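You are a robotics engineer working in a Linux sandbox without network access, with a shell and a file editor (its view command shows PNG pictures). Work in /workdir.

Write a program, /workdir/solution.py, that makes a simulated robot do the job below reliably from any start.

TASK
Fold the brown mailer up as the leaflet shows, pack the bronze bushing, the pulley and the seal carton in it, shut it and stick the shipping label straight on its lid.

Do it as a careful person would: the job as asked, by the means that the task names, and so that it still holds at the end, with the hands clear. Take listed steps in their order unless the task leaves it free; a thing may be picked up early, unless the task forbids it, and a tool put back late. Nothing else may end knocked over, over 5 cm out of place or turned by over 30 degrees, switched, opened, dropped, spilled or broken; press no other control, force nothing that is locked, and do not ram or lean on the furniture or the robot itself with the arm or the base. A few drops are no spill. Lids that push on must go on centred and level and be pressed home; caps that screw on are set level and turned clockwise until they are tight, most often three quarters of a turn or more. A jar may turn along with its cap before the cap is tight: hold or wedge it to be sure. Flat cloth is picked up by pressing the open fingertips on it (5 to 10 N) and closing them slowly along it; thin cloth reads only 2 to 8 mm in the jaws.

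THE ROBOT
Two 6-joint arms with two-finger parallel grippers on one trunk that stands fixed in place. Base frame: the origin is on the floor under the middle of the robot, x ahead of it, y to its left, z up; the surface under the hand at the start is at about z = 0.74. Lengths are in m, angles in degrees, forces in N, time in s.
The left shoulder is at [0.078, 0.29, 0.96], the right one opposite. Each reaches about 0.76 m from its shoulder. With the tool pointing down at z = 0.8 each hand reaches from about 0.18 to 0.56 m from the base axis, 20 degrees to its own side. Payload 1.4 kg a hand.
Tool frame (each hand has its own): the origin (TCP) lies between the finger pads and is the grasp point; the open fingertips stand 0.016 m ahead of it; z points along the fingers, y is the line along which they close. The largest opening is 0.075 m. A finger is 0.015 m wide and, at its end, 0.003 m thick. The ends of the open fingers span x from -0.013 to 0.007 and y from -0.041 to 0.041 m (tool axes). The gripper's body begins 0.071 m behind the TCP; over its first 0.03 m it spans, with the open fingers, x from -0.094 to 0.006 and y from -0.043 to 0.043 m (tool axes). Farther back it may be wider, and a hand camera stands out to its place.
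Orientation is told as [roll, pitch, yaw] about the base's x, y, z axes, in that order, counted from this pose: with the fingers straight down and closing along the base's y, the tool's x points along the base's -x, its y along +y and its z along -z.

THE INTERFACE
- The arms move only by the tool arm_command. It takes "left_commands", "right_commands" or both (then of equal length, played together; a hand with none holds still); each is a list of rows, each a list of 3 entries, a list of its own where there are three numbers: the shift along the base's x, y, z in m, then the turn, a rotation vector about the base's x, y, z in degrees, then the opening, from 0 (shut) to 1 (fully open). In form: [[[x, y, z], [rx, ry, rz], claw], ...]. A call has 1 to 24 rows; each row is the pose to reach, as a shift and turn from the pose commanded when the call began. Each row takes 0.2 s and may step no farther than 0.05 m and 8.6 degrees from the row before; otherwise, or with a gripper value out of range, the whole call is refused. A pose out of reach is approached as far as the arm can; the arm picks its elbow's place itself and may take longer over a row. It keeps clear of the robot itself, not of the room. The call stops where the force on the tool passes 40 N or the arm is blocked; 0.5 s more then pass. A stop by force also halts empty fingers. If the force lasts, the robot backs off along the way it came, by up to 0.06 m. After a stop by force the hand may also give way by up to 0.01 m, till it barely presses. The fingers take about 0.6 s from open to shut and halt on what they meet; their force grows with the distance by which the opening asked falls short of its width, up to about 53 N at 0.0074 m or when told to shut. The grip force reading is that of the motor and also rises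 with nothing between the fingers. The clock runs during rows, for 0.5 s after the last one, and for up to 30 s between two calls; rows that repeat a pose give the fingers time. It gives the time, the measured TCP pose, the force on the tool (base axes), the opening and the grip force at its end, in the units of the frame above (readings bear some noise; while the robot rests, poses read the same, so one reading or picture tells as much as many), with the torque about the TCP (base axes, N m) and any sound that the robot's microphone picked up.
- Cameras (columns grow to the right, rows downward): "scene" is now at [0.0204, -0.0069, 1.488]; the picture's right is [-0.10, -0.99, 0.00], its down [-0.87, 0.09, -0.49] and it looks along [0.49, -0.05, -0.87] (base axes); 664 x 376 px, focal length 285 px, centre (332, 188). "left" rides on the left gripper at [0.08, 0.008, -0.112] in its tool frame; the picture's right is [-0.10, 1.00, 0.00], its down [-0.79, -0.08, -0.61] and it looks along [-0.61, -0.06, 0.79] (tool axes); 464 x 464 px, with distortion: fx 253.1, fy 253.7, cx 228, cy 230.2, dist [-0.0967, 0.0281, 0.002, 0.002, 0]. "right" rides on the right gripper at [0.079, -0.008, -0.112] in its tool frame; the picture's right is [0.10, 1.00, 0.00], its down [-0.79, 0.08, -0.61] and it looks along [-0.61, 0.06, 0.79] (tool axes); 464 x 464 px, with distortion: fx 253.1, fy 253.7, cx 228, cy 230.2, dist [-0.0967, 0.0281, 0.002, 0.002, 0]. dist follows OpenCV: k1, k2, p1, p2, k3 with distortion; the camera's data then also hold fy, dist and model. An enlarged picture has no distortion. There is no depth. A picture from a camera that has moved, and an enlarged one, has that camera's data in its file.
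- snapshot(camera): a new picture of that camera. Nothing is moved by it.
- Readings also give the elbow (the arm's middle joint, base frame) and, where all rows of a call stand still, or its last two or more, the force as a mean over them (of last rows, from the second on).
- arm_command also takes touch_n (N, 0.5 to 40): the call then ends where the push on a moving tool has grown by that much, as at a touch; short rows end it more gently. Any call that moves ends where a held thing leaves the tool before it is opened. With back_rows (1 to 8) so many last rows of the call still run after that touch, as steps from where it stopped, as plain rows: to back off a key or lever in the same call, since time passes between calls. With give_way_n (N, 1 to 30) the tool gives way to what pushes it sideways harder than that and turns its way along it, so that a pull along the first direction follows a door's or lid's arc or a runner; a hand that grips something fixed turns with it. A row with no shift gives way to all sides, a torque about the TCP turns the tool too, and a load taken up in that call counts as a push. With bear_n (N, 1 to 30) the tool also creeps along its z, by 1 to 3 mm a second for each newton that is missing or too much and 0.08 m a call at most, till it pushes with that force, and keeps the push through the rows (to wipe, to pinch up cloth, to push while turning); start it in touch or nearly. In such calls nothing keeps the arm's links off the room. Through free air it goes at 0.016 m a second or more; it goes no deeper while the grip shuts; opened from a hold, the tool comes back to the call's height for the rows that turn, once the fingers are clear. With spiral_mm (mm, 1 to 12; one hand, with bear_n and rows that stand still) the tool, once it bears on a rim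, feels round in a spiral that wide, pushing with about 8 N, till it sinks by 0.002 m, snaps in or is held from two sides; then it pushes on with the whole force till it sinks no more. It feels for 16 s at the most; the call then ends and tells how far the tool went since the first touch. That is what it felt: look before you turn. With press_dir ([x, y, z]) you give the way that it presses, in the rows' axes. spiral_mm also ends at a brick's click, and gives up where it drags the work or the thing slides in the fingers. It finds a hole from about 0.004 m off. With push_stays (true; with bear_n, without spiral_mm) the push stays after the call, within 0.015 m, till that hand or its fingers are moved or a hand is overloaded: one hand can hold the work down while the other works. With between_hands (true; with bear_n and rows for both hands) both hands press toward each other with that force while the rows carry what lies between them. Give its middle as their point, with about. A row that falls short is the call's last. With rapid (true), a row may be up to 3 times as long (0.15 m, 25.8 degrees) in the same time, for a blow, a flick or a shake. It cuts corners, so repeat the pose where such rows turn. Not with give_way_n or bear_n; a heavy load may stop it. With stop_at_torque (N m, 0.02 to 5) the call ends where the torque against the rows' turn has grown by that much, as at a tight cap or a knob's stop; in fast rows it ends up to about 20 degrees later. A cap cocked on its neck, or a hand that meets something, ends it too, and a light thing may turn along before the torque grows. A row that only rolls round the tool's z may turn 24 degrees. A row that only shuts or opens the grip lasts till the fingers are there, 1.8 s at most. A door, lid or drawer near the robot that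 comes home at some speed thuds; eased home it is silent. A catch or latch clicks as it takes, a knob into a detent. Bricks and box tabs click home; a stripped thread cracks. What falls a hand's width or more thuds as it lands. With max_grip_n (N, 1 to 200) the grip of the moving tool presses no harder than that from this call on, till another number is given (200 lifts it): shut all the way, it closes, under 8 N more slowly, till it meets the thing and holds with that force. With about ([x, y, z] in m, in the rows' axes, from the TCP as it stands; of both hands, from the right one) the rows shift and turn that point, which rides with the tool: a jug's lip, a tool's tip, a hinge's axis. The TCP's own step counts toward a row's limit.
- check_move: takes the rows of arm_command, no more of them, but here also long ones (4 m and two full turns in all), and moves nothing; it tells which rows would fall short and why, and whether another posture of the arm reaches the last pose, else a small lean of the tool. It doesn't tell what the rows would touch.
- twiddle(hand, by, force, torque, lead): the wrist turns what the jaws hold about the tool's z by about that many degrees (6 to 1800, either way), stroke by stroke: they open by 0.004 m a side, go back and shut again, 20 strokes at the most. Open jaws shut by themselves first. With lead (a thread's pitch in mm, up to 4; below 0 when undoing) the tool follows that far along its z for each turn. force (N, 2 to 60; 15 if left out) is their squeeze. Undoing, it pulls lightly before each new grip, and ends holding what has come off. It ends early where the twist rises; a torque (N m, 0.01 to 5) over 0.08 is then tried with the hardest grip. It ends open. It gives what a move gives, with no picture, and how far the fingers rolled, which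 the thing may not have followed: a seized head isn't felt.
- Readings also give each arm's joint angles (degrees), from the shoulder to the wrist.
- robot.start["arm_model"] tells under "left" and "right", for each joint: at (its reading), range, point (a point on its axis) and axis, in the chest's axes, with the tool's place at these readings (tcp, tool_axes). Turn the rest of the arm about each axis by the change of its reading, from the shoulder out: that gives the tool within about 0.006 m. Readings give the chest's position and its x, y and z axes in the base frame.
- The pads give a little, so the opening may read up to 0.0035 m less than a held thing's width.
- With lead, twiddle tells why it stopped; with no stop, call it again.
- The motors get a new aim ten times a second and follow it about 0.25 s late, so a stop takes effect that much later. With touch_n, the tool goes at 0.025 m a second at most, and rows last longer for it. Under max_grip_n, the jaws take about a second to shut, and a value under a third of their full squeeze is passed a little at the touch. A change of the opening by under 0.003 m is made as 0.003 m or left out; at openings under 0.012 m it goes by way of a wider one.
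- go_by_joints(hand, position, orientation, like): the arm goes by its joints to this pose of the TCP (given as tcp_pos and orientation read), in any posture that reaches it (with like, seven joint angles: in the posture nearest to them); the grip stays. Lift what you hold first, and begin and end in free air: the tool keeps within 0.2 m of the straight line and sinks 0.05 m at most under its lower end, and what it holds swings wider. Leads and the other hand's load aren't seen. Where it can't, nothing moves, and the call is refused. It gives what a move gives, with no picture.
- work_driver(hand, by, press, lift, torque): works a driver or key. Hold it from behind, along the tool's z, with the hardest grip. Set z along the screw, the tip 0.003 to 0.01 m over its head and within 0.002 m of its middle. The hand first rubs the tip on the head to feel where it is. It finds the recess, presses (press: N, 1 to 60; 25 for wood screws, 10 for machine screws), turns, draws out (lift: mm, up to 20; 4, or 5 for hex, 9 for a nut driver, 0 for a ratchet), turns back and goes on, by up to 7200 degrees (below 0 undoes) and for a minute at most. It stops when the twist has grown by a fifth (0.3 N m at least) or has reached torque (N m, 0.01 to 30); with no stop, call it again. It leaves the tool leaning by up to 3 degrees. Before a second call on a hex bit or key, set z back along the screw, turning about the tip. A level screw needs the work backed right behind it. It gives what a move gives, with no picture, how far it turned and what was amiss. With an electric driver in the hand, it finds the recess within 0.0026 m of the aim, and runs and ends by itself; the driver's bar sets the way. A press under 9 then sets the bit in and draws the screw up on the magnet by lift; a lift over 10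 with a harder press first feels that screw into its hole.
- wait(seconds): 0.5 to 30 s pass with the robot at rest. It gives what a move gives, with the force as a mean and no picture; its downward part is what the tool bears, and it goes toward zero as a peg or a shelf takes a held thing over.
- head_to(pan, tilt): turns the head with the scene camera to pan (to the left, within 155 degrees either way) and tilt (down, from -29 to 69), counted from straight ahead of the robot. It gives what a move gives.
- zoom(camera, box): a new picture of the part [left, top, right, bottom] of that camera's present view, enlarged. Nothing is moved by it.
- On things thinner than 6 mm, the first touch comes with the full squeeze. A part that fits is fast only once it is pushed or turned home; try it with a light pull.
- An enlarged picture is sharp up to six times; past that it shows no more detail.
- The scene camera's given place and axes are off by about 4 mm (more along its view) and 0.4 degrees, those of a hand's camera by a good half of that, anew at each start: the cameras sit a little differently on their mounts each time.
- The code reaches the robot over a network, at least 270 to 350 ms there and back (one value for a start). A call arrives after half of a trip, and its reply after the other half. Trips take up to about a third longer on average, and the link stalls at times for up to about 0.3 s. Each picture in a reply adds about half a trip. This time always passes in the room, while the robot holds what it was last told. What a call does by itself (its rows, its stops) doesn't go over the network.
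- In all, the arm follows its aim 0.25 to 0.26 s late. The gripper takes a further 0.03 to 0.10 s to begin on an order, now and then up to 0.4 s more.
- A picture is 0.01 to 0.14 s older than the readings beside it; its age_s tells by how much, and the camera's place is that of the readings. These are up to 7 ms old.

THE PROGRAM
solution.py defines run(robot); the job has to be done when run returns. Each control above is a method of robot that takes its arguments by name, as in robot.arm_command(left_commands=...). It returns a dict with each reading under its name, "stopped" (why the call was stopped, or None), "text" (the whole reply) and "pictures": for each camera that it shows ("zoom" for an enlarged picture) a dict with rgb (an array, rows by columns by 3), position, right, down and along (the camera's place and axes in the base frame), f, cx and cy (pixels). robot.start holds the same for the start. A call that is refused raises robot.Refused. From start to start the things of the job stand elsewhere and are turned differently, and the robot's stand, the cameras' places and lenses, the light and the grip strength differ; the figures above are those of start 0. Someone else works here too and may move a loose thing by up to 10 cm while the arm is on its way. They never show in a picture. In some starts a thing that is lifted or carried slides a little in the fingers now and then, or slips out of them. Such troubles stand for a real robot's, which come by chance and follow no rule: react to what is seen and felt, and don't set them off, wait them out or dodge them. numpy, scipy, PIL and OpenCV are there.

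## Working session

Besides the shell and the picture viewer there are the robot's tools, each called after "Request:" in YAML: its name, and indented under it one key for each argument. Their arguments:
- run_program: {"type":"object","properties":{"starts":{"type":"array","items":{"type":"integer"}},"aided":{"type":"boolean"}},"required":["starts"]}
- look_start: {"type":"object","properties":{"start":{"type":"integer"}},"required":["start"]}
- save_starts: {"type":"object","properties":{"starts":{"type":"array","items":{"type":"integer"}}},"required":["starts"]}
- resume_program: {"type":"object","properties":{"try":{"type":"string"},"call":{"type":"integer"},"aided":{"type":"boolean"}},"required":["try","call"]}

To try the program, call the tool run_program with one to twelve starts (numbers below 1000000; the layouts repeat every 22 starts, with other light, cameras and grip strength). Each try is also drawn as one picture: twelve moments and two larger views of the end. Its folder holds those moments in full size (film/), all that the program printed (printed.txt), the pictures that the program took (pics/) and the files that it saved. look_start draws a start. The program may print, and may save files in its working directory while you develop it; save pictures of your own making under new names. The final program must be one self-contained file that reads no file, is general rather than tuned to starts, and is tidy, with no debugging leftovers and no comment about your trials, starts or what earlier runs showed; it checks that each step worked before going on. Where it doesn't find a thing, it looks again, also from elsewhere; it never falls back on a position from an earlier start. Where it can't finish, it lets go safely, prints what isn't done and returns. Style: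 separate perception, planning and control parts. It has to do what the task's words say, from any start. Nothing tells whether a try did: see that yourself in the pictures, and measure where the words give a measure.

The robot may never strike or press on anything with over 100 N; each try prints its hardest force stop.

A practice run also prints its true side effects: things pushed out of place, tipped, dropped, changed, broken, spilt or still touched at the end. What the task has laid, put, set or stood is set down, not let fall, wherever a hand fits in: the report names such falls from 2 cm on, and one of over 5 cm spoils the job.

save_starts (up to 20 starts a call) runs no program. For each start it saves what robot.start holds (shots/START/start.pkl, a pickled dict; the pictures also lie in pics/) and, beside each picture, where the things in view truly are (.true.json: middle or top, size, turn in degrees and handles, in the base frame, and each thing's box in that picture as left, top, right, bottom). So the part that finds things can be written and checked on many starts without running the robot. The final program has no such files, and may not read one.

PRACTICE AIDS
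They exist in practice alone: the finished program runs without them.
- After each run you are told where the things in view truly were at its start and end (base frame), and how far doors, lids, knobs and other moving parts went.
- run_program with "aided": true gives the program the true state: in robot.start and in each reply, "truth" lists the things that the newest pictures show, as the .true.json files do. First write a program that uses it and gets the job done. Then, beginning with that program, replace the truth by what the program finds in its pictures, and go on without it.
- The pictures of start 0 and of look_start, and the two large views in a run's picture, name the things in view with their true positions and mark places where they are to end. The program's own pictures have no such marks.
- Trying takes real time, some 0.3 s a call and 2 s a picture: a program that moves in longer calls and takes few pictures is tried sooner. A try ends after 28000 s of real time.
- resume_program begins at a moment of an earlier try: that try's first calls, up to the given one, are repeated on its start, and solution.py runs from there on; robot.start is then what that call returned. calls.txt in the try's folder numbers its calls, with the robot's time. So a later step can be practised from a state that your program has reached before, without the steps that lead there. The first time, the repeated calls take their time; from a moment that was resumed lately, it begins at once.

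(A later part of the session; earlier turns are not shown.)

```bash
cd /workdir && cat src/60_plans.py
```

```text
# ======================================================================================
# Planning: where the work is done
# ======================================================================================


def rest_aim(hand):
    """Out of the scene camera's way."""
    side = CHAINS[hand].side
    return Aim(np.array([0.26, 0.50 * side, 0.96]), turn(UP, 20 * side) @ DOWN, 0.0)


def ready_aim(hand, width=0.0):
    return Aim(np.array([0.30, 0.32 * CHAINS[hand].side, 0.95]), DOWN, width)


def leaning(toward, lean, camera_side):
    """Axes of a tool whose wrist leans from the vertical toward a level direction."""
    level = unit([toward[0], toward[1], 0])
    return turn(np.cross(UP, level), lean) @ tool_axes(-UP, unit([camera_side[0], camera_side[1], 0]))


def room_to_body(balls):
    """How far balls keep from the plate on which the arms stand."""
    return np.maximum(balls[..., 0] - 0.18, balls[..., 2] - 0.895) - balls[..., 3]


def free_sweep(arm, start, end, other_balls, table):
    """Whether an arm keeps off the robot and off whatever may stand on the table between two postures."""
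    for joints in np.linspace(start, end, 8):
        balls = arm.chain.balls(joints, 0.0)
        floor = TABLE_Z + np.where(balls[:, 1] < -0.04, 0.11, 0.05)
        if ((balls[:, 2] - balls[:, 3] < floor).any() or balls[:, 0].max() > table.back - 0.06
                or gap_between(balls, other_balls) < 0.05 or room_to_body(balls[:-12]).min() < 0.015):
            return False
    return True


def calibration_aims(arm, other_arm, mailer, table, count):
    """Poses from which a hand's camera sees the flat blank, with the joints set as differently as may be."""
    random, options = np.random.default_rng(0), []
    other_balls = other_arm.chain.balls(other_arm.joints, other_arm.width)
    for _ in range(600):
        axes = leaning(random.normal(size=2), random.uniform(0, 55), random.normal(size=2))
        gaze = axes @ [-0.61, 0, 0.79]
        tip = mailer.at(0, 25, 0) - random.uniform(0.22, 0.36) * gaze + axes @ (FINGERTIP - HAND_CAMERA)
        joints = arm.joints_for(tip, axes) if gaze[2] < -0.6 and tip[2] > TABLE_Z + 0.06 else None
        if joints is not None and arm.chain.margin(joints) > 8 and free_sweep(arm, arm.joints, joints, other_balls, table):
            options.append((joints, Aim(tip, axes)))
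    visited, aims = [arm.joints], []
    while options and len(aims) < count:
        novelty = [min(np.linalg.norm((joints - seen) * [1, 1, 1, 1, 1.5, 0.5]) for seen in visited) for joints, _ in options]
        joints, aim = options.pop(int(np.argmax(novelty)))
        if free_sweep(arm, visited[-1], joints, other_balls, table):
            visited.append(joints)
            aims.append(aim)
    return aims


class Stand(NamedTuple):
    """Where the mailer stands: the middle of its bottom, and its yaw."""
    x: float
    y: float
    yaw: float

    def at(self, points):
        """The places of points given in the mailer's frame."""
        return np.array(points) @ turn(UP, self.yaw).T + [self.x, self.y, TABLE_Z]

    def holds(self, mailer, shift, degrees):
        return np.hypot(*(mailer.origin[:2] - self[:2])) < shift and abs(wrap(mailer.yaw - self.yaw)) < degrees

    @staticmethod
    def of(mailer):
        return Stand(*mailer.origin[:2], mailer.yaw)


def room_for_blank(stand, belief):
    """How far the flat blank would keep from the label feeder and from what stands at the back."""
    rim, label = stand.at(RIM_POINT[::3]), belief.things[LABEL]
    beside = np.abs((rim - label.at(FEEDER_MIDDLE)) @ turn(UP, label.yaw))[:, :2] - 0.06
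    return min(np.where(beside.max(1) > 0, np.linalg.norm(np.maximum(beside, 0), axis=1), beside.max(1)).min(),
               belief.table.back - rim[:, 0].max() + 0.01)


def stand_for_walls(belief):
    """Turned so that one hand gets under the lid from the side while the other holds the bottom."""
    x = min(max(0.39, belief.table.front + 0.075), belief.table.back - 0.285)
    stands = [Stand(x, y, -60) for y in np.arange(0.05, 0.16, 0.01)]
    return max(stands, key=lambda stand: min(room_for_blank(stand, belief), 0.03))


def stand_for_sides(belief):
    """Square to the robot, with room for the right hand between the mailer and the feeder."""
    return Stand(max(0.40, belief.table.front + 0.045), 0.135, -90)


def stand_for_lid(belief):
    """Within the reach of both hands from above."""
    return Stand(max(0.395, belief.table.front + 0.055), 0.03, -90)


TURNING_POINT = np.array([0.0, 0.035, 0.0])  # the middle of the flat blank's outline


def stands_along(corners, step=15.0):
    """Stands on the way through corners (x, y of the turning point, yaw), at most a step of yaw or 2 mm a degree apart."""
    poses = [corners[0]]
    for a, b in zip(corners, corners[1:]):
        count = int(np.ceil(max(abs(b[2] - a[2]), np.hypot(*(b - a)[:2]) / (2 * MM)) / step - 1e-6))
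        poses += list(np.linspace(a, b, count + 1)[1:])
    return [Stand(*(pose[:2] - turn(UP, pose[2])[:2] @ TURNING_POINT), pose[2]) for pose in poses]


def drag_route(belief, goal):
    """The corners of a way along which the flat blank can be dragged and turned to a stand."""
    mailer = belief.mailer()
    start, end = Stand.of(mailer).at(TURNING_POINT)[:2], goal.at(TURNING_POINT)[:2]
    need = min(room_for_blank(Stand.of(mailer), belief), room_for_blank(goal, belief), 0.025) - 0.003
    swing, routes = wrap(goal.yaw - mailer.yaw), []
    for yaw in (mailer.yaw + swing, mailer.yaw + swing - 360 * np.sign(swing)):
        first, last = np.r_[start, mailer.yaw], np.r_[end, yaw]
        routes.append([first, last])
        for pivot in [(end[0] + x, y) for x in (-0.04, -0.02, 0.0, 0.04) for y in np.arange(0.0, 0.24, 0.03)]:
            before, after = np.r_[pivot, mailer.yaw], np.r_[pivot, yaw]
            routes += [[first, before, last], [first, after, last], [first, before, after, last]]

    def cost(route):
        stands = stands_along(route)
        room = min(room_for_blank(stand, belief) for stand in stands)
        return len(stands) + 2 * len(route) + 2000 * max(need - room, 0)

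    return min(routes, key=cost)


def work_zone(belief, route):
    """Places on the table that the mailer or the fingers will pass over."""
    blank = np.vstack([RIM_POINT[::3], 0.6 * RIM_POINT[::6]])
    walls, sides = stand_for_walls(belief), stand_for_sides(belief)
    return np.vstack([stand.at(blank) for stand in stands_along(route)] + [
        sides.at(blank[blank[:, 1] < 0.12]),
        walls.at([(-0.13, y, 0) for y in (0.1, 0.16, 0.22, 0.27)]),
        sides.at([(-0.27, y, 0) for y in (-0.04, 0.0, 0.04)]),
    ])


def room_from(zone, place):
    return np.linalg.norm((zone - place)[:, :2], axis=1).min()


def parking_places(belief, zone, name):
    """Bare places outside the work zone where a part can wait, the best first."""
    others = np.array([sighting.place for key, sighting in belief.things.items() if key != name])

    def cost(place):
        reach = np.hypot(*(place - CHAINS["left"].base)[:2])
        return (max(0.065 - room_from(zone, place), 0) * 30 + max(0.08 - room_from(others, place), 0) * 40
                + max(abs(reach - 0.41) - 0.07, 0) * 6 - min(room_from(zone, place), 0.12))

    table = belief.table
    places = [np.array([x, y, TABLE_Z]) for x in np.arange(table.front + 0.05, table.back - 0.07, 0.015) for y in np.arange(0.25, 0.6, 0.015)]
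    return sorted(filter(table.is_bare, places), key=cost)


DRAG_FORCE = 8.0
DRAG_PANELS = [name for name in NAMES if name != "bottom" and not name.endswith("top")]


def drag_path(aim, start, end):
    """The aims with which a fingertip, pressed on the card, goes along as the blank moves from one stand to another."""
    swing, first, last = wrap(end.yaw - start.yaw), start.at(TURNING_POINT), end.at(TURNING_POINT)
    shares = np.linspace(0, 1, max(3, int(abs(swing) / 10) + 2))
    tips = np.array([first + share * (last - first) + turn(UP, share * swing) @ (aim.tip - first) for share in shares])
    drags = np.gradient(tips, axis=0)
    drags = 0.55 * drags / np.maximum(np.linalg.norm(drags, axis=1), 2 * MM)[:, None]
    return [Aim(tip, turn(UP, share * swing) @ aim.axes, 0.0, DRAG_FORCE * (drag - UP)) for share, tip, drag in zip(shares, tips, drags)]


def plan_drag(planner, mailer, goal):
    """Where and how the two fingertips are set on the flat blank to drag it to a stand.

    They hold little better than the table does, so they go far apart and on small panels, whose corners travel as they do.
    """
    start, options = Stand.of(mailer), {hand: [] for hand in HANDS}
    swing = wrap(goal.yaw - start.yaw)
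    for name, hand in itertools.product(DRAG_PANELS, HANDS):
        outline = np.c_[PANELS[name].outline, np.full(len(PANELS[name].outline), CARD)]
        points = np.vstack([(outline.min(0) + outline.max(0)) / 2, outline])
        before, after = start.at(points), goal.at(points)
        if min(before[0, 0], after[0, 0]) < planner.belief.table.front + 0.015:
            continue
        to_base, ways = CHAINS[hand].base - (before[0] + after[0]) / 2, list(itertools.product((0, 12, 27, 42), (0, 90, 180, 270)))
        aims = [Aim(before[0], turn(UP, -swing / 2) @ leaning(to_base, lean, turn(UP, roll) @ to_base), 0.0) for lean, roll in ways]
        paths = [[raised(path[step], 3 * MM) for step in (0, len(path) // 2, -1)] for path in (drag_path(aim, start, goal) for aim in aims)]
        cost, number = planner.choose(hand, paths, [[mailer]] * 3, planner.idle(other(hand)), np.array([(lean / 30) ** 2 for lean, _ in ways]))
        if cost < 30:
            travel = np.linalg.norm(after - before, axis=1)
            options[hand].append((cost, travel[0], travel[1:].mean(), aims[number], [planner.swept(hand, [aim]) for aim in paths[number]]))
    best = (np.inf, None)
    for left, right in itertools.product(*options.values()):
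        cost = left[0] + right[0] + 60 * (left[2] + right[2]) / (left[1] + right[1]) - 60 + 1 / max(np.linalg.norm(left[3].tip - right[3].tip), MM)
        if cost < best[0] and all(gap_between(padded(a), padded(b)) > 0.01 for a, b in zip(left[4], right[4])):
            best = cost, dict(zip(HANDS, (left[3], right[3])))
    require_room("right", best[0])
    return best[1]
```

```bash
cd /workdir && cat src/40_things.py src/55_eyes.py
```

```text
def rings(*layers):
    return MM * np.array([(radius * cos(a), radius * sin(a), z) for radius, z in layers for a in range(0, 360, 20)])


def block(x, y, z):
    return MM * np.array([(a * x, b * y, c * z) for a in (-0.5, 0.5) for b in (-0.5, 0.5) for c in (0, 1)])


CARTON, PULLEY, BUSHING, LABEL = "seal carton", "pulley", "bronze bushing", "shipping label"
PARTS = (CARTON, PULLEY, BUSHING)
SHAPES = {
    CARTON: block(50, 40, 17),
    PULLEY: rings((21, 0), (21, 17)),
    BUSHING: rings((19.5, 0), (19.5, 3), (15, 18)),
    LABEL: block(76, 70, 0),
}
FEEDER_TOP = TABLE_Z + 0.075
FEEDER_MIDDLE = np.array([0.0, 0.048, 0.0])  # from the middle of the label that it offers


class Sighting(NamedTuple):
    """The middle of a thing's foot, its yaw, and how well the picture shows it there (1 at best)."""
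    place: np.ndarray
    yaw: float
    quality: float

    def at(self, offset):
        return self.place + np.array(offset) @ turn(UP, self.yaw).T


def thing_evidence(name, view, colours, scale):
    """A picture that is 1 where the colour is that of a thing and -1 where it is not."""
    warmth, light = view.warmth - colours.warmth, view.light - colours.light
    neutral = np.minimum((-0.2 - warmth) / 0.06, (warmth + 0.65) / 0.1)
    if name == BUSHING:
        margin = (warmth + 1.5 * (view.yellow - colours.yellow) - 0.25) / 0.15
    elif name == CARTON:
        margin = (-0.6 - warmth) / 0.15
    elif name == PULLEY:
        margin = np.minimum(neutral, np.clip((light + 1.0) / 0.4, -0.2, 1))
    else:
        side = 2 * int(4 * MM * scale) + 1
        margin = cv2.morphologyEx(np.minimum(neutral, (light + 0.3) / 0.15), cv2.MORPH_CLOSE, np.ones((side, side)))
    return np.clip(margin, -1, 1).astype(np.float32)


def top_view(image, camera, xs, ys, height):
    """A picture's values over a level grid, 0 where it has none."""
    grid = np.stack(np.meshgrid(xs, ys, [height], indexing="ij"), -1)[:, :, 0]
    pixels = camera.project(grid)
    return (read(image, pixels) * camera.shows(pixels, 1)).astype(np.float32)


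def find_thing(name, belief, view, near, reach):
    """The best sighting of a thing within some reach of a place."""
    camera, shape = belief.camera(view)[0], SHAPES[name]
    evidence = thing_evidence(name, view, belief.colours[view.name], camera.scale_at(near))
    cell, inner, outer = 2.5 * MM, 0.8 * shape[:, 1].max(), np.linalg.norm(shape[:, :2], axis=1).max()
    steps = np.arange(-int(1.6 * outer / cell), int(1.6 * outer / cell) + 1) * cell
    radii = np.hypot(*np.meshgrid(steps, steps))
    disc, ring = radii < inner, (radii > 1.25 * outer) & (radii < 1.6 * outer)
    steps = np.arange(-reach - 2 * outer, reach + 2 * outer, cell)
    top = top_view(evidence, camera, near[0] + steps, near[1] + steps, near[2] + shape[:, 2].mean())
    scores = cv2.filter2D(top, -1, disc / disc.sum() - ring / ring.sum())
    scores[np.hypot(*np.meshgrid(steps, steps)) > reach] = -2
    start = near[:2] + steps[list(np.unravel_index(scores.argmax(), scores.shape))]

    def covered(pose, growth=1.0):
        points = Sighting(np.r_[pose[:2], near[2]], pose[2], 0).at(shape * [growth, growth, 1])
        hull = cv2.convexHull(np.round(16 * camera.project(points)).astype(np.int32))
        return cv2.fillConvexPoly(np.zeros(evidence.shape, np.uint8), hull, 1, shift=4) > 0

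    def refined(pose):
        best = evidence[covered(pose)].sum()
        for size in (4, 2, 1, 2, 0.5, 1, 0.5):
            for move in size * np.vstack([np.diag([MM, MM, 1.5]), -np.diag([MM, MM, 1.5])]):
                while (score := evidence[covered(pose + move)].sum()) > best:
                    pose, best = pose + move, score
        return best, pose

    rough = max((np.r_[start, yaw] for yaw in range(-90, 90, 15)), key=lambda pose: evidence[covered(pose)].sum())
    best, pose = max(refined(rough), refined(rough + [0, 0, 90]), key=lambda fit: fit[0])
    around = evidence[covered(pose, 1.6) & ~covered(pose, 1.2)]
    quality = best / max(covered(pose).sum(), 1) - np.maximum(around, 0).sum() / max(len(around), 1)
    return Sighting(np.r_[pose[:2], near[2]], pose[2], float(quality))


def facing_feeder(label, belief, view):
    """The sighting of the label on its feeder, turned so that its Y points into the feeder's dark body."""
    camera = belief.camera(view)[0]

    def warmth_behind(option):
        return read(view.warmth, camera.project(option.at([(x, 0.085, 0) for x in (-0.03, 0, 0.03)]))).mean()

    return min((label, label._replace(yaw=wrap(label.yaw + 180))), key=warmth_behind)


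class Table:
    """Where the table's top is free: from its front edge to what stands at its back."""

    XS, YS = np.arange(0.15, 0.95, 0.005), np.arange(-0.7, 0.7, 0.005)

    def __init__(self, belief, view):
        camera, colours = belief.camera(view)[0], belief.colours[view.name]
        warm, bright = view.warmth > colours.warmth - 0.24, view.light > colours.light - 0.28
        wood, paper, bare = (
            top_view(mask.astype(np.float32), camera, self.XS, self.YS, TABLE_Z) > 0.5
            for mask in (warm, bright & ~warm, warm & ~bright)
        )
        self.front = self.XS[np.argmax(wood[:, np.abs(self.YS) < 0.45].mean(1) > 0.75)] + 0.01
        leaflet = (paper[:, np.abs(self.YS) < 0.4].sum(1) > 30) & (self.XS > self.front + 0.3)
        self.back = self.XS[np.argmax(leaflet)] if leaflet.any() else self.front + 0.45
        self.bare = cv2.blur(bare.astype(np.float32), (17, 17))

    def is_bare(self, place):
        return self.bare[np.searchsorted(self.XS, place[0]), np.searchsorted(self.YS, place[1])] > 0.9


# ======================================================================================
# Perception in action: taking the pictures that the estimate needs
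# ======================================================================================

HEAD_TILT = 56.0


class Eyes:
    def __init__(self, rig, belief):
        self.rig, self.belief = rig, belief
        self.overview = None

    def survey(self, pan=0.0, tilt=HEAD_TILT):
        self.rig.turn_head(pan, tilt)
        self.overview = self.rig.view("scene")
        return self.overview

    def view_of(self, points, margin):
        """An enlarged picture of the scene that holds some points and a margin round them."""
        camera = self.belief.camera(self.overview)[0]
        pixels, border = camera.project(points), margin * camera.scale_at(points.mean(0))
        size = np.array([camera.width, camera.height])
        return self.rig.view("scene", np.r_[np.clip(pixels.min(0) - border, 0, size - 20), np.clip(pixels.max(0) + border, 20, size)])

    def fit_flat(self, view, start=None, reaches=(8, 5, 3, 2)):
        """Take a view of the flat blank into the estimate if its edges fit."""
        mean, cov, matches = fit_edges(self.belief, [view], start, reaches)
        if match_share(matches) < 0.6:
            return False
        self.belief.mean, self.belief.cov, self.belief.seen = mean, cov, mean[:ANGLES.stop].copy()
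        return True

    def find_flat_blank(self):
        for pan, tilt in ((0, HEAD_TILT), (0, HEAD_TILT + 6), (12, HEAD_TILT), (-12, HEAD_TILT)):
            centre = search_flat_blank(self.belief, self.survey(pan, tilt))[1]
            view = self.view_of(np.array([[*centre, TABLE_Z]]), 0.27)
            self.belief.expect_place(0.02, 5, *search_flat_blank(self.belief, view)[1:])
            if self.fit_flat(view):
                self.belief.colours["scene"] = colours_round_blank(self.belief, view)
                self.belief.table = Table(self.belief, self.overview)
                return
        raise Failure("the flat mailer was not found")

    def calibrate_with(self, hand):
        """Learn an arm's errors from its camera's view of the flat blank. Returns the colours seen, or None."""
        view = self.rig.view(hand)
        if self.fit_flat(view, align_hand_view(self.belief, view), (5, 3, 2)):
            return colours_round_blank(self.belief, view)
        return None

    def look(self, polish=True):
        """Bring the estimate of the mailer up to date."""
        belief = self.belief
        for crease, spread in zip(CREASES, belief.spread()[ANGLES] / DEG):
            if crease in belief.springy:
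                belief.expect_fold(crease, max(spread, 5))
        for margin in (0.03, 0.13, 0.05):
            belief.expect_place(0.01, 3)
            view = self.view_of(np.vstack([corners_of(belief.mailer(state)) for state in (belief.mean, belief.seen)]), margin)
            search = ShapeSearch(belief, view)
            state = self.best_fit(search, polish)
            misfit = search.misfit(state)
            if misfit < 400 and search.camera.shows(search.camera.project(corners_of(belief.mailer(state))), 0).all():
                break
            belief.mean[:ANGLES.stop] = state
            belief.expect({crease: None for crease in belief.springy})
        mailer = belief.mailer(state)
        if mailer.angles["lid"] > 25 and min(mailer.angles[side + " inner wall"] for side in HANDS) > 80:
            wings = {side + " lid wing": 92 for side in HANDS}
            state = np.r_[state[PLACEMENT], [*mailer.folded({**wings, **lid_seen(mailer, view, search.camera)}).angles.values()] * np.array(DEG)]
        belief.trust(state, 0.01, 3, 2)
        belief.seen = state
        if misfit > 4000:
            raise Failure("the mailer does not look as it should")

    def best_fit(self, search, polish):
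        """The state that explains a view best, out of those that its silhouette and its edges suggest."""
        view, (best, second, *_) = search.view, search.candidates(self.belief.seen)

        def chosen(fits):
            return max(fits, key=lambda fit: search.fine_score(fit[0]) + 10 * fit[1])[0]

        fits = [self.fitted(view, best, 4), self.fitted(view, np.r_[best[PLACEMENT], self.belief.mean[ANGLES]], 6, (10, 7, 5, 3, 2))]
        if polish:
            fits += [self.fitted(view, search.polished(state), 1.5) for state, _ in fits] + [self.fitted(view, second, 4)]
            fits += [self.fitted(view, search.ears_sought(chosen(fits)), 2)]
        return chosen(fits)

    def glance(self):
        """Bring the mailer's place up to date; hands may hide or bend parts of it."""
        belief = self.belief
        for margin in (0.03, 0.13):
            near = copy.deepcopy(belief)
            near.trust(belief.mean[:ANGLES.stop], 0.01, 3, 2)
            view = self.view_of(corners_of(belief.mailer()), margin)
            state = self.fitted(view, ShapeSearch(near, view).candidates(belief.seen)[0], 2)[0]
            moved = np.linalg.norm(state[:2] - belief.mean[:2])
            belief.mean[PLACEMENT] = belief.seen[PLACEMENT] = state[PLACEMENT]
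            if moved < margin:
                return

    def fitted(self, view, state, folds, reaches=(5, 3, 2)):
        """A state of the mailer, refined by its edges, and how many more samples of them fit than do not."""
        near = copy.deepcopy(self.belief)
        near.trust(state, 0.003, 1, folds)
        mean, _, matches = fit_edges(near, [view], None, reaches)
        return mean[:ANGLES.stop], sum(2 * matched - seen for matched, seen in matches.values())

    def spot(self, name, near, reach=0.05):
        """A close look at a thing that should be near a place."""
        view = self.view_of(near[None], reach + 0.06)
        sighting = find_thing(name, self.belief, view, near, reach)
        return facing_feeder(sighting, self.belief, view) if name == LABEL and near[2] > FEEDER_TOP - MM else sighting

    def find(self, name):
        """Seek a thing where it was, then all over the table, then also with the head turned."""
        belief = self.belief
        height, side = (FEEDER_TOP, -1) if name == LABEL else (TABLE_Z, 1)

        def guesses():
            if name in belief.things:
                yield belief.things[name].place, 0.4
            for pan in (0, 25 * side):
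                if pan:
                    self.survey(pan)
                for y in (0.35 * side, 0.0, -0.35 * side):
                    zone = np.array([(belief.table.front + belief.table.back) / 2, y, height])
                    yield find_thing(name, belief, self.view_of(zone[None], 0.26), zone, 0.34).place, 0.6

        pose = self.overview
        sighting = next((found for near, least in guesses() if (found := self.spot(name, near)).quality > least), None)
        if self.overview is not pose:
            self.survey()
        if sighting is None:
            raise Failure(f"the {name} was not found")
        belief.things[name] = sighting
        return sighting

    def sight_from(self, hand, name, near, reach):
        """A thing as a hand's camera sees it, or None."""
        sighting = find_thing(name, self.belief, self.rig.view(hand), near, reach)
        return sighting if sighting.quality > 0.5 else None
```

```bash
cd /workdir && ls runs/110_start35 runs/110_start35/pics | head -80; cat runs/110_start35/log.txt | tail -50 | cut -c1-200
```

```text
runs/110_start35:
calls.txt
film
film.png
log.txt
marks.pkl
pics
printed.txt
solution.py
trace.txt
views.pkl

runs/110_start35/pics:
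000_left.json
000_left.png
000_right.json
000_right.png
000_scene.json
000_scene.png
004_scene.json
004_scene.png
005_zoom.json
005_zoom.png
010_left.json
010_left.png
014_left.json
014_left.png
018_left.json
018_left.png
022_left.json
022_left.png
026_left.json
026_left.png
030_left.json
030_left.png
038_right.json
038_right.png
042_right.json
042_right.png
046_right.json
046_right.png
049_right.json
049_right.png
053_right.json
053_right.png
057_right.json
057_right.png
059_right.json
059_right.png
064_zoom.json
064_zoom.png
065_zoom.json
065_zoom.png
066_zoom.json
066_zoom.png
067_zoom.json
067_zoom.png
068_zoom.json
068_zoom.png
069_zoom.json
069_zoom.png
070_zoom.json
070_zoom.png
071_zoom.json
071_zoom.png
072_zoom.json
072_zoom.png
073_zoom.json
073_zoom.png
075_scene.json
075_scene.png
076_zoom.json
076_zoom.png
077_zoom.json
077_zoom.png
078_zoom.json
078_zoom.png
079_zoom.json
079_zoom.png
080_zoom.json
#0 == finding the mailer, the parts and the label (0 s)
table 0.200 0.760 (472,-17,-102)
#40 calibration view unfit
#49 spot shipping label p16 (500,-424,-94) q1.00 true (499,-423,815,-94) tilt 0
#51 spot seal carton p18 (594,233,-79) q0.70 true (596,231,748,-82) tilt 0
#53 spot pulley p20 (437,242,-70) q0.47 true (439,241,748,146) tilt 0
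#55 spot pulley p22 (437,242,6) q0.47 true (439,241,748,146) tilt 0
#57 spot pulley p24 (619,-431,-46) q0.17 true (439,241,748,146) tilt 0
#61 spot pulley p27 (439,242,-72) q0.46 true (439,241,748,146) tilt 0
#63 spot pulley p29 (439,242,26) q0.46 true (439,241,748,146) tilt 0
#65 spot pulley p31 (551,-493,-72) q0.09 true (439,241,748,146) tilt 0
FAILED the pulley was not found
calls 67 real 124 s
```

```bash
cd /workdir && cat dev/mont.py; cat dev/wrap.py | head -150
```

```text
import sys,pickle,cv2,numpy as np,glob
def lastrun(): return sorted(glob.glob('/workdir/runs/*'),key=lambda s:int(s.split('/')[-1].split('_')[0]))[-1]
def mont(ims,cols=2,w=664,out='/workdir/tmp/a.png'):
    ims=[cv2.resize(i,(w,int(i.shape[0]*w/i.shape[1])),interpolation=cv2.INTER_AREA) if i.shape[1]>w else i for i in ims]
    rows=[]
    for k in range(0,len(ims),cols):
        r=ims[k:k+cols]; H=max(i.shape[0] for i in r)
        r=np.hstack([np.pad(i,((0,H-i.shape[0]),(0,0),(0,0))) for i in r]); rows.append(r)
    W=max(r.shape[1] for r in rows)
    cv2.imwrite(out,np.vstack([np.pad(r,((0,0),(0,W-r.shape[1]),(0,0))) for r in rows]))
if __name__=='__main__':
    a=sys.argv[1:]; cols=int(a[0]); w=int(a[1]); run=lastrun()
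    if len(a)>3: run=(glob.glob('/workdir/runs/%s'%a[3])+glob.glob('/workdir/runs/%s_*'%a[3]))[0]
    fs=sorted(f for f in glob.glob(run+'/pics/*.png') if not f.split('/')[-1].startswith('000'))
    idx=eval('list(np.r_[%s])'%a[2]) if len(a)>2 and a[2]!='all' else range(len(fs))
    ims=[]
    for i in idx:
        if i>=len(fs): continue
        im=cv2.imread(fs[i]); cv2.putText(im,str(i),(5,30),0,1,(0,255,255),2); ims.append(im)
    print(run,len(fs)); mont(ims,cols,w)


# ---------------------------------------------------------------- development wrapper
import pickle, time, traceback, builtins
np.set_printoptions(suppress=True, precision=1, linewidth=220)
_log = open('log.txt', 'w')
def log(*a): builtins.print('  ' * Dev.depth + ' '.join(map(str, a)), file=_log, flush=True)
def print(*a): log('!!', *a)
SHORT = lambda k: ''.join(w[0] for w in k.replace('brown mailer ', '').replace('lid wing','Wing').replace('wall top','Top').replace('outer wall','Outer').replace('inner wall','Inner').split())
class Dev:
    n = 0; truth = {}; now = {}; marks = {}; views = []; job = None; last = None; npic = 0; depth = 0; step = 0; shown = {}; trace = True; keep = True
_trace = open('trace.txt', 'w')
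class Proxy:
    def __init__(s, robot): s._r = robot; s.start = robot.start; s.Refused = robot.Refused; s.note(robot.start)
    def note(s, r):
        Dev.last = r
        for t in r.get('truth') or []:
            Dev.truth[t['name']] = t
            if 'now' in t: Dev.now[t['name'].replace('brown mailer ', '')] = t['now']
    def __getattr__(s, name):
        def call(**kw):
            try: r = getattr(s._r, name)(**kw)
            except s.Refused as e: log('#%d REFUSED' % Dev.n, str(e)[:200]); raise
            Dev.n += 1; s.note(r)
            ex = {k: v for k, v in r.items() if not k.startswith(('left_', 'right_', 'chest', 'head', 'truth', 'pict', 'text', 'time', 'left joints', 'right joints', 'stopped in', 'stops so far')) and v is not None and v != ''}
            if ex: log('#%d EXTRA' % Dev.n, str(ex)[:260])
            return r
        return call
def viewdata(v, rgb=True): return (v.name, {k: x for k, x in v.picture.items() if rgb or k != 'rgb'}, v.joints, v.widths)
def plain(b):
    d = dict(b.__dict__); d['colours'] = {k: tuple(v) for k, v in d['colours'].items()}; d['things'] = {k: tuple(v) for k, v in d['things'].items()}
    t = d['table']; d['table'] = t and (t.front, t.back, (t.bare > .9)); return d
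def unplain(b, d):
    b.__dict__.update(d); b.colours = {k: Colours(*v) for k, v in d['colours'].items()}; b.things = {k: Sighting(*v) for k, v in d['things'].items()}
    if d['table']: b.table = Table.__new__(Table); b.table.front, b.table.back, b.table.bare = d['table']
    return b
def snapshot_state(job):
    ov = job.eyes.overview
    import zlib
    return zlib.compress(pickle.dumps(dict(n=Dev.n, step=Dev.step, truth=Dev.truth, belief=plain(job.belief), rows={h: tuple(a.row) for h, a in job.rig.arms.items()},
        reads={h: (a.joints, a.width) for h, a in job.rig.arms.items()}, overview=ov and viewdata(ov, False), label=job.label_grip, gripping=job.hands.gripping)))
def restore_state(job, blob):
    import zlib
    d = pickle.loads(zlib.decompress(blob)); Dev.n = d['n']; Dev.step = d['step']; Dev.truth = {**d['truth'], **Dev.truth}; unplain(job.belief, d['belief']); job.label_grip = d['label']; job.hands.gripping = d['gripping']
    for h, a in job.rig.arms.items(): a.row = Row(*d['rows'][h]); a.joints, a.width = d['reads'][h]
    if d['overview']:
        n, p, j, w = d['overview']; job.eyes.overview = View(n, dict(p, rgb=np.zeros((376, 664, 3), np.uint8)), j, w)
def mark(): Dev.marks[str(Dev.n)] = snapshot_state(Dev.job)
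def changed():
    c = {SHORT(k): round(v) for k, v in sorted(Dev.now.items()) if abs(v - Dev.shown.get(k, 0)) > 2.5}
    Dev.shown.update({k: v for k, v in Dev.now.items() if SHORT(k) in c}); return ' '.join('%s=%d' % kv for kv in c.items())
def where():
    m = Dev.truth.get('brown mailer'); return '(%.0f,%.0f,%.0f%s)' % (m['centre'][0] * 1e3, m['centre'][1] * 1e3, m['yaw'], ' tilt %s' % m['tilt'] if m['tilt'] else '') if m else ''
def wrapped(cls, name, after, before=None):
    f = getattr(cls, name)
    def g(s, *a, **k):
        t = time.time(); x = before and before(s, *a, **k)
        r = f(s, *a, **k); after(s, r, a, time.time() - t); return r
    setattr(cls, name, g)
_play = Rig.play
def play(s, rows, hold=0, may_slip=0, **o):
    try: return _play(s, rows, hold, may_slip, **o)
    finally:
        M = Dev.job.mailer; out = []
        for h in rows:
            a = s.arms[h]; p = a.pose()[0]; f = lambda v: '[%.0f %.0f %.0f]' % tuple(v)
            out.append('%s %s lag%s F%s w%.0f' % (h[0], f(M.axes.T @ (p - M.origin) * 1e3), f(M.axes.T @ (a.aim().tip - p) * 1e3), f(M.axes.T @ a.force), a.width * 1e3))
        last = getattr(Dev, 'traced', {}); c = {k: v for k, v in Dev.now.items() if abs(v - last.get(k, 0)) > 1.5}; Dev.traced = {**last, **c}
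        w = where(); builtins.print('#%d' % Dev.n, ' | '.join(out), w if w != getattr(Dev, 'w', '') else '', ' '.join('%s=%.0f' % (SHORT(k), v) for k, v in sorted(c.items())), file=_trace, flush=True); Dev.w = w
Rig.play = play
def _view(s, v, a, t):
    Dev.npic += 1
    if Dev.keep:
        n, p, j, w = viewdata(v); Dev.views.append(dict(view=(n, dict(p, rgb=cv2.imencode('.png', p['rgb'])[1]), j, w), n=Dev.n, prior=pickle.dumps(dict(plain(Dev.job.belief), table=None)), truth=Dev.last.get('truth'), now=dict(Dev.now)))
wrapped(Rig, 'view', _view)
def _look(tag):
    def after(s, r, a, t):
        M = s.belief.mailer(); m = Dev.truth.get('brown mailer')
        err = ' '.join('%s%+.0f' % (SHORT(k), M.angles[k] - v) for k, v in sorted(Dev.now.items()) if k in M.angles and abs(M.angles[k] - v) > 5) if tag == 'look' else ''
        log('#%d %s p%d %.0fs' % (Dev.n, tag, Dev.npic - 1, t), where(), 'd(%.0f,%.0f,%.0f)' % (*(M.origin[:2] - m['centre'][:2]) * 1e3, wrap(M.yaw - m['yaw'])) if m else '(%.0f,%.0f,%.0f) %s' % (*M.origin[:2] * 1e3, M.yaw, {SHORT(k): round(v) for k, v in M.angles.items() if k in s.belief.springy}), changed() if tag == 'look' else '', 'ERR ' + err if err else '')
    return after
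wrapped(Eyes, 'look', _look('look')); wrapped(Eyes, 'glance', _look('glance'))
def _thing(name, r, tag):
    t = Dev.truth.get(name)
    log('#%d %s %s p%d' % (Dev.n, tag, name, Dev.npic - 1), 'NONE' if r is None else '(%.0f,%.0f,%.0f) q%.2f' % (*r.place[:2] * 1e3, r.yaw, r.quality), 'true (%.0f,%.0f,%.0f,%.0f) tilt %s' % (*np.array(t['centre']) * 1e3, t['yaw'], t['tilt']) if t else '')
wrapped(Eyes, 'spot', lambda s, r, a, t: _thing(a[0], r, 'spot')); wrapped(Eyes, 'sight_from', lambda s, r, a, t: _thing(a[1], r, 'hand'))
wrapped(Eyes, 'calibrate_with', lambda s, r, a, t: r is None and log('#%d calibration view unfit' % Dev.n))
wrapped(Eyes, 'find_flat_blank', lambda s, r, a, t: log('table %.3f %.3f' % (s.belief.table.front, s.belief.table.back), where()))
_room = require_room
def require_room(hand, cost, *a):
    if cost > getattr(Dev, 'tell', 15): log('cost', hand, '%.0f' % cost, inspect_name())
    _room(hand, cost, *a)
_best = best_option
def best_option(options):
    hand, plan = _best(options); a = plan if isinstance(plan, (Pinch, Carry)) else None
    M = Dev.job.mailer; cost = min(o[0] for o in options)
    if isinstance(plan, Pinch): log('pinch', hand, np.round((plan.hinge - M.origin) @ M.axes * 1e3)[:2], 'z', np.round(plan.axes[:, 2] @ M.axes, 2).tolist(), 'tilt', plan.tilt, 'cost %.1f' % cost)
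    elif isinstance(plan, Carry): log('carry lean %.0f cost %.1f' % (np.degrees(np.arccos(-plan.take.axes[2, 2])), cost))
    else: log('plan', hand, 'z', np.round(plan[0].axes[:, 2] @ M.axes, 2).tolist(), 'x', np.round(plan[0].axes[:, 0] @ M.axes, 1).tolist(), 'cost %.1f' % cost)
    return hand, plan
_pl = plan_label
def plan_label(p, m):
    r = _pl(p, m); log('label at yaw %.0f' % m.yaw, [int(v) for v in r[2]], 'take lean %.0f' % np.degrees(np.arccos(-r[1][0].axes[2, 2])), 'cost %.1f' % r[0]); return r
_carry = plan_carry
def plan_carry(*a):
    c = _carry(*a); M = Dev.job.mailer
    log('carry take lean %.0f put tilt %.0f z' % (np.degrees(np.arccos(-c.take.axes[2, 2])), np.degrees(np.arccos(min(c.put.axes[2] @ c.take.axes[2], 1)))), np.round(c.put.axes[:, 2] @ M.axes, 2).tolist(), 'x', np.round(c.put.axes[:, 0] @ M.axes, 1).tolist()); return c
def inspect_name(): return '<'.join(f.name for f in traceback.extract_stack()[-3:-5:-1])
_achieve = Job.achieve
def achieve(s, goal, done, action, *arguments, **k):
    def act(*a):
        mark()
        log('#%d > %s' % (Dev.n, goal)); builtins.print('>', goal, file=_trace); Dev.depth += 1
        try: action(*a)
        finally: Dev.depth -= 1
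    _achieve(s, goal, done, act, *arguments, **k)
Job.achieve = achieve
def run(robot):
    if 'left_tcp_pos' not in robot.start: robot.start.update({k: v for k, v in pickle.load(open('/workdir/shots/0/start.pkl', 'rb')).items() if k != 'truth'})
    job = Dev.job = Job(Proxy(robot)); t = time.time()
    if 'RESUME' in globals(): restore_state(job, RESUME)
    try:
        if 'experiment' in globals() and experiment(job): return
        for Dev.step, (name, step) in list(enumerate(job.steps()))[Dev.step:LAST + 1]:
            mark(); log('#%d == %s (%.0f s)' % (Dev.n, name, time.time() - t)); step()
        log('FINISHED'); mark()
    except Failure as e: Dev.depth = 0; log('FAILED', e)
    except Exception: Dev.depth = 0; log('CRASH', traceback.format_exc()[-900:])
    finally:
        pickle.dump(Dev.views, open('views.pkl', 'wb')); pickle.dump(Dev.marks, open('marks.pkl', 'wb')); log('calls', Dev.n, 'real %.0f s' % (time.time() - t))
```

View /workdir/runs/110_start35/pics/069_zoom.png

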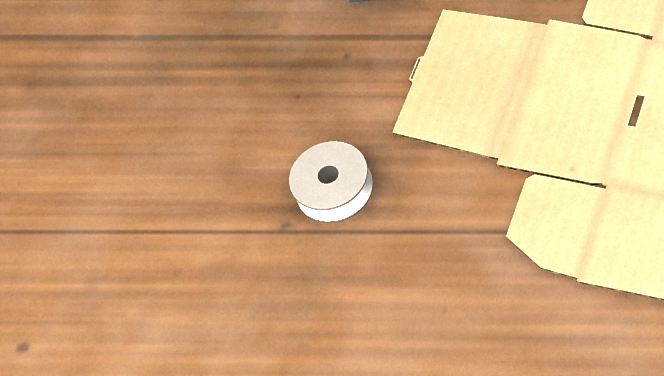

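```bash
cd /workdir && cat src/10_base.py | sed -n 1,251p | grep -n "class \|def " ; ls dev; grep -n "class View" -A40 src/30_belief.py src/35_edges.py src/50_rig.py | head -90
```

```text
27:class Failure(Exception):
31:def sin(degrees):
35:def cos(degrees):
39:def wrap(degrees):
43:def unit(vector):
48:def exp_rot(rotation_vector):
52:def log_rot(matrix):
56:def turn(axis, degrees):
60:def tool_axes(along, camera_side):
67:def other(hand):
81:class Panel:
82:    def __init__(self, parent, pivot, axis, outline, mirror=(1, 1), slots=()):
93:    def depth_inside(self, points):
98:def outward_normals(polygon):
104:def symmetric(half, mirror=(-1, 1)):
108:def make_panels():
141:def lineage(name):
149:def sample_cut_edges(step=4 * MM):
167:class Mailer:
170:    def __init__(self, placement, angles):
185:    def folded(self, angles):
189:    def moved(self, place, yaw):
193:    def at(self, x, y, z):
197:    def way(self, x, y, z):
201:    def tool(self, wrist_side, camera_side):
205:    def on_panel(self, name, x, y, z=0.0):
210:    def face(self, name):
214:    def distance(self, points, names=NAMES):
226:    def pierced(self, starts, ends, names=NAMES):
239:    def first_hit(self, eye, targets, skip=None):
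dd.sh
dry.py
ears.py
ed.py
fake.py
fric.py
gview.py
kin.py
lags.py
lay.py
layouts.py
lg.sh
lids.py
looks.py
mk.py
model.py
mont.py
o.sh
o2.sh
off.py
out.sh
reach_items.py
reach_label.py
rect.py
relook.py
t1.py
tops.py
tr.sh
wrap.py
x_body.py
src/30_belief.py:45:class View:
src/30_belief.py-46-    """A picture with the arms' readings at that moment."""
src/30_belief.py-47-
src/30_belief.py-48-    def __init__(self, name, picture, joints, widths):
src/30_belief.py-49-        self.name, self.picture, self.joints, self.widths = name, picture, joints, widths
src/30_belief.py-50-        self.position = np.array(picture["position"], float)
src/30_belief.py-51-        axes = np.column_stack([picture["right"], picture["down"], picture["along"]])
src/30_belief.py-52-        self.axes = Rotation.from_matrix(axes).as_matrix()
src/30_belief.py-53-        logs = np.log(cv2.GaussianBlur(picture["rgb"].astype(np.float32), (0, 0), 0.6) + 4)
src/30_belief.py-54-        self.light = logs[..., 1]
src/30_belief.py-55-        self.warmth = cv2.GaussianBlur(logs[..., 0] - logs[..., 2], (0, 0), 1.0)
src/30_belief.py-56-        self.yellow = cv2.GaussianBlur(2 * logs[..., 1] - logs[..., 0] - logs[..., 2], (0, 0), 1.0)
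src/30_belief.py-57-
src/30_belief.py-58-
src/30_belief.py-59-class Colours(NamedTuple):
src/30_belief.py-60-    """How lit card looks to one camera, and how yellow the table is."""
src/30_belief.py-61-    light: float
src/30_belief.py-62-    warmth: float
src/30_belief.py-63-    yellow: float
src/30_belief.py-64-    table_yellow: float
src/30_belief.py-65-
src/30_belief.py-66-
src/30_belief.py-67-def read(image, pixels):
src/30_belief.py-68-    return map_coordinates(image, [pixels[..., 1], pixels[..., 0]], order=1, mode="nearest")
src/30_belief.py-69-
src/30_belief.py-70-
src/30_belief.py-71-PLACEMENT, ANGLES, SCENE_MOUNT = slice(0, 6), slice(6, 22), slice(22, 28)
src/30_belief.py-72-OFFSETS = {"left": slice(28, 34), "right": slice(46, 52)}
src/30_belief.py-73-FLEX = {"left": slice(34, 40), "right": slice(52, 58)}
src/30_belief.py-74-HAND_MOUNT = {"left": slice(40, 46), "right": slice(58, 64)}
src/30_belief.py-75-BASE_SHIFT = {"left": slice(64, 67), "right": slice(67, 70)}
src/30_belief.py-76-STATE_SIZE = 70
src/30_belief.py-77-
src/30_belief.py-78-
src/30_belief.py-79-class Belief:
src/30_belief.py-80-    """Mean and covariance of the mailer's place and folds, the camera mounts and the joints' errors."""
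src/30_belief.py-81-
src/30_belief.py-82-    def __init__(self):
src/30_belief.py-83-        self.mean, spread = np.zeros(STATE_SIZE), np.zeros(STATE_SIZE)
src/30_belief.py-84-        self.mean[2] = TABLE_Z
src/30_belief.py-85-        spread[PLACEMENT] = [0.01, 0.01, 0.1 * MM, 0.03 * DEG, 0.03 * DEG, 3 * DEG]
```

```bash
cd /workdir && cat dev/relook.py | head -40; grep -n "def colours_round_blank" -A22 src/35_edges.py src/37_shape.py; ls shots; ls shots/0 shots/0/pics
```

```text
"python3 dev/relook.py RUN_startN PIC... : draws prior (blue), truth (green), new fit (red) on saved views"
import sys; sys.path.insert(0,'/workdir/dev'); import mk,os; os.chdir('/workdir/tmp'); exec(mk.source(0))
from mont import mont
def load(run):
    return pickle.load(open('/workdir/runs/%s/views.pkl'%run,'rb'))
def getview(d):
    n,p,j,w=d['view']; return View(n,dict(p,rgb=cv2.imdecode(p['rgb'],1)),j,w), unplain(Belief(),pickle.loads(d['prior']))
def draw(im,cam,m,col):
    for name in m.frames:
        o=PANELS[name].outline if hasattr(PANELS[name],'outline') else None
        R,t=m.frames[name]; pts=np.c_[o[:,:2],np.zeros(len(o))]@R.T+t
        cv2.polylines(im,[np.round(cam.project(pts)*8).astype(np.int32)],True,col,1,cv2.LINE_AA,3)
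def true_angles(d,base):
    a=base.copy()
    for t in d['truth'] or []:
        k=t['name'].replace('brown mailer ','')
        if k in CREASES: a[6+CREASES.index(k)]=t['now']*DEG
    return a
if __name__=='__main__':
    V=load(sys.argv[1]); ims=[]
    for k in map(int,sys.argv[2:]):
        d=V[k]; view,b=getview(d); cam=b.camera(view)[0]; E=Eyes(None,b); s=ShapeSearch(b,view)
        st=E.fitted(view,s.best(b.seen),4); st=E.fitted(view,s.polished(st),1.5); tr=true_angles(d,st)
        builtins.print(k,'misfit %.0f true %.0f'%(s.misfit(st),s.misfit(tr)),{SHORT(c):(round(b.mean[6+i]/DEG),round(st[6+i]/DEG),round(tr[6+i]/DEG)) for i,c in enumerate(CREASES) if c in b.springy})
        im=view.picture['rgb'][...,::-1].copy(); draw(im,cam,b.mailer(tr),(0,255,0)); draw(im,cam,b.mailer(st),(0,0,255)); ims.append(im)
    mont(ims,2,664)
src/35_edges.py:189:def colours_round_blank(belief, view):
src/35_edges.py-190-    """The colours on both sides of the rim of the flat blank, whose place is known."""
src/35_edges.py-191-    mailer, camera, balls = belief.mailer(), belief.camera(view)[0], belief.robot_balls(view)
src/35_edges.py-192-
src/35_edges.py-193-    def medians(depths):
src/35_edges.py-194-        points = np.vstack([RIM_POINT + depth * RIM_NORMAL for depth in depths]) @ mailer.axes.T + mailer.origin
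src/35_edges.py-195-        pixels = camera.project(points[~hidden_by_balls(camera.position, points, balls, 0.01)])
src/35_edges.py-196-        values = np.array([read(image, pixels[camera.shows(pixels)]) for image in (view.light, view.warmth, view.yellow)])
src/35_edges.py-197-        return np.median(values[:, values[1] > belief.colours[view.name].warmth - 0.22], axis=1)
src/35_edges.py-198-
src/35_edges.py-199-    return Colours(*medians((-0.01, -0.02)), medians((0.01, 0.02, 0.04))[2])
0
1
10
11
12
13
14
15
16
17
18
19
2
20
21
3
4
5
6
7
8
9
shots/0:
pics
start.pkl

shots/0/pics:
000_left.json
000_left.png
000_left.true.json
000_right.json
000_right.png
000_right.true.json
000_scene.json
000_scene.png
000_scene.true.json
```

Request:
save_starts:
  starts: [35,44,45,46,47,48,49,50,51,52,53,54,55,56,57,58,59,60,61,62]

```text
shots/35: start.pkl, pics/000_scene.true.json, pics/000_right.true.json, pics/000_left.true.json
shots/44: start.pkl, pics/000_scene.true.json, pics/000_right.true.json, pics/000_left.true.json
shots/45: start.pkl, pics/000_scene.true.json, pics/000_right.true.json, pics/000_left.true.json
shots/46: start.pkl, pics/000_scene.true.json, pics/000_right.true.json, pics/000_left.true.json
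shots/47: start.pkl, pics/000_scene.true.json, pics/000_right.true.json, pics/000_left.true.json
shots/48: start.pkl, pics/000_scene.true.json, pics/000_right.true.json, pics/000_left.true.json
shots/49: start.pkl, pics/000_scene.true.json, pics/000_right.true.json, pics/000_left.true.json
shots/50: start.pkl, pics/000_scene.true.json, pics/000_right.true.json, pics/000_left.true.json
shots/51: start.pkl, pics/000_scene.true.json, pics/000_right.true.json, pics/000_left.true.json
shots/52: start.pkl, pics/000_scene.true.json, pics/000_right.true.json, pics/000_left.true.json
shots/53: start.pkl, pics/000_scene.true.json, pics/000_right.true.json, pics/000_left.true.json
shots/54: start.pkl, pics/000_scene.true.json, pics/000_right.true.json, pics/000_left.true.json
shots/55: start.pkl, pics/000_scene.true.json, pics/000_right.true.json, pics/000_left.true.json
shots/56: start.pkl, pics/000_scene.true.json, pics/000_right.true.json, pics/000_left.true.json
shots/57: start.pkl, pics/000_scene.true.json, pics/000_right.true.json, pics/000_left.true.json
shots/58: start.pkl, pics/000_scene.true.json, pics/000_right.true.json, pics/000_left.true.json
shots/59: start.pkl, pics/000_scene.true.json, pics/000_right.true.json, pics/000_left.true.json
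shots/60: start.pkl, pics/000_scene.true.json, pics/000_right.true.json, pics/000_left.true.json
shots/61: start.pkl, pics/000_scene.true.json, pics/000_right.true.json, pics/000_left.true.json
shots/62: start.pkl, pics/000_scene.true.json, pics/000_right.true.json, pics/000_left.true.json
```

Request:
save_starts:
  starts: [63,64,65,66,67,68,69,70,71,72,73,74,75,76,77,78,79,80,81,82]

```text
shots/63: start.pkl, pics/000_scene.true.json, pics/000_right.true.json, pics/000_left.true.json
shots/64: start.pkl, pics/000_scene.true.json, pics/000_right.true.json, pics/000_left.true.json
shots/65: start.pkl, pics/000_scene.true.json, pics/000_right.true.json, pics/000_left.true.json
shots/66: start.pkl, pics/000_scene.true.json, pics/000_right.true.json, pics/000_left.true.json
shots/67: start.pkl, pics/000_scene.true.json, pics/000_right.true.json, pics/000_left.true.json
shots/68: start.pkl, pics/000_scene.true.json, pics/000_right.true.json, pics/000_left.true.json
shots/69: start.pkl, pics/000_scene.true.json, pics/000_right.true.json, pics/000_left.true.json
shots/70: start.pkl, pics/000_scene.true.json, pics/000_right.true.json, pics/000_left.true.json
shots/71: start.pkl, pics/000_scene.true.json, pics/000_right.true.json, pics/000_left.true.json
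shots/72: start.pkl, pics/000_scene.true.json, pics/000_right.true.json, pics/000_left.true.json
shots/73: start.pkl, pics/000_scene.true.json, pics/000_right.true.json, pics/000_left.true.json
shots/74: start.pkl, pics/000_scene.true.json, pics/000_right.true.json, pics/000_left.true.json
shots/75: start.pkl, pics/000_scene.true.json, pics/000_right.true.json, pics/000_left.true.json
shots/76: start.pkl, pics/000_scene.true.json, pics/000_right.true.json, pics/000_left.true.json
shots/77: start.pkl, pics/000_scene.true.json, pics/000_right.true.json, pics/000_left.true.json
shots/78: start.pkl, pics/000_scene.true.json, pics/000_right.true.json, pics/000_left.true.json
shots/79: start.pkl, pics/000_scene.true.json, pics/000_right.true.json, pics/000_left.true.json
shots/80: start.pkl, pics/000_scene.true.json, pics/000_right.true.json, pics/000_left.true.json
shots/81: start.pkl, pics/000_scene.true.json, pics/000_right.true.json, pics/000_left.true.json
shots/82: start.pkl, pics/000_scene.true.json, pics/000_right.true.json, pics/000_left.true.json
```

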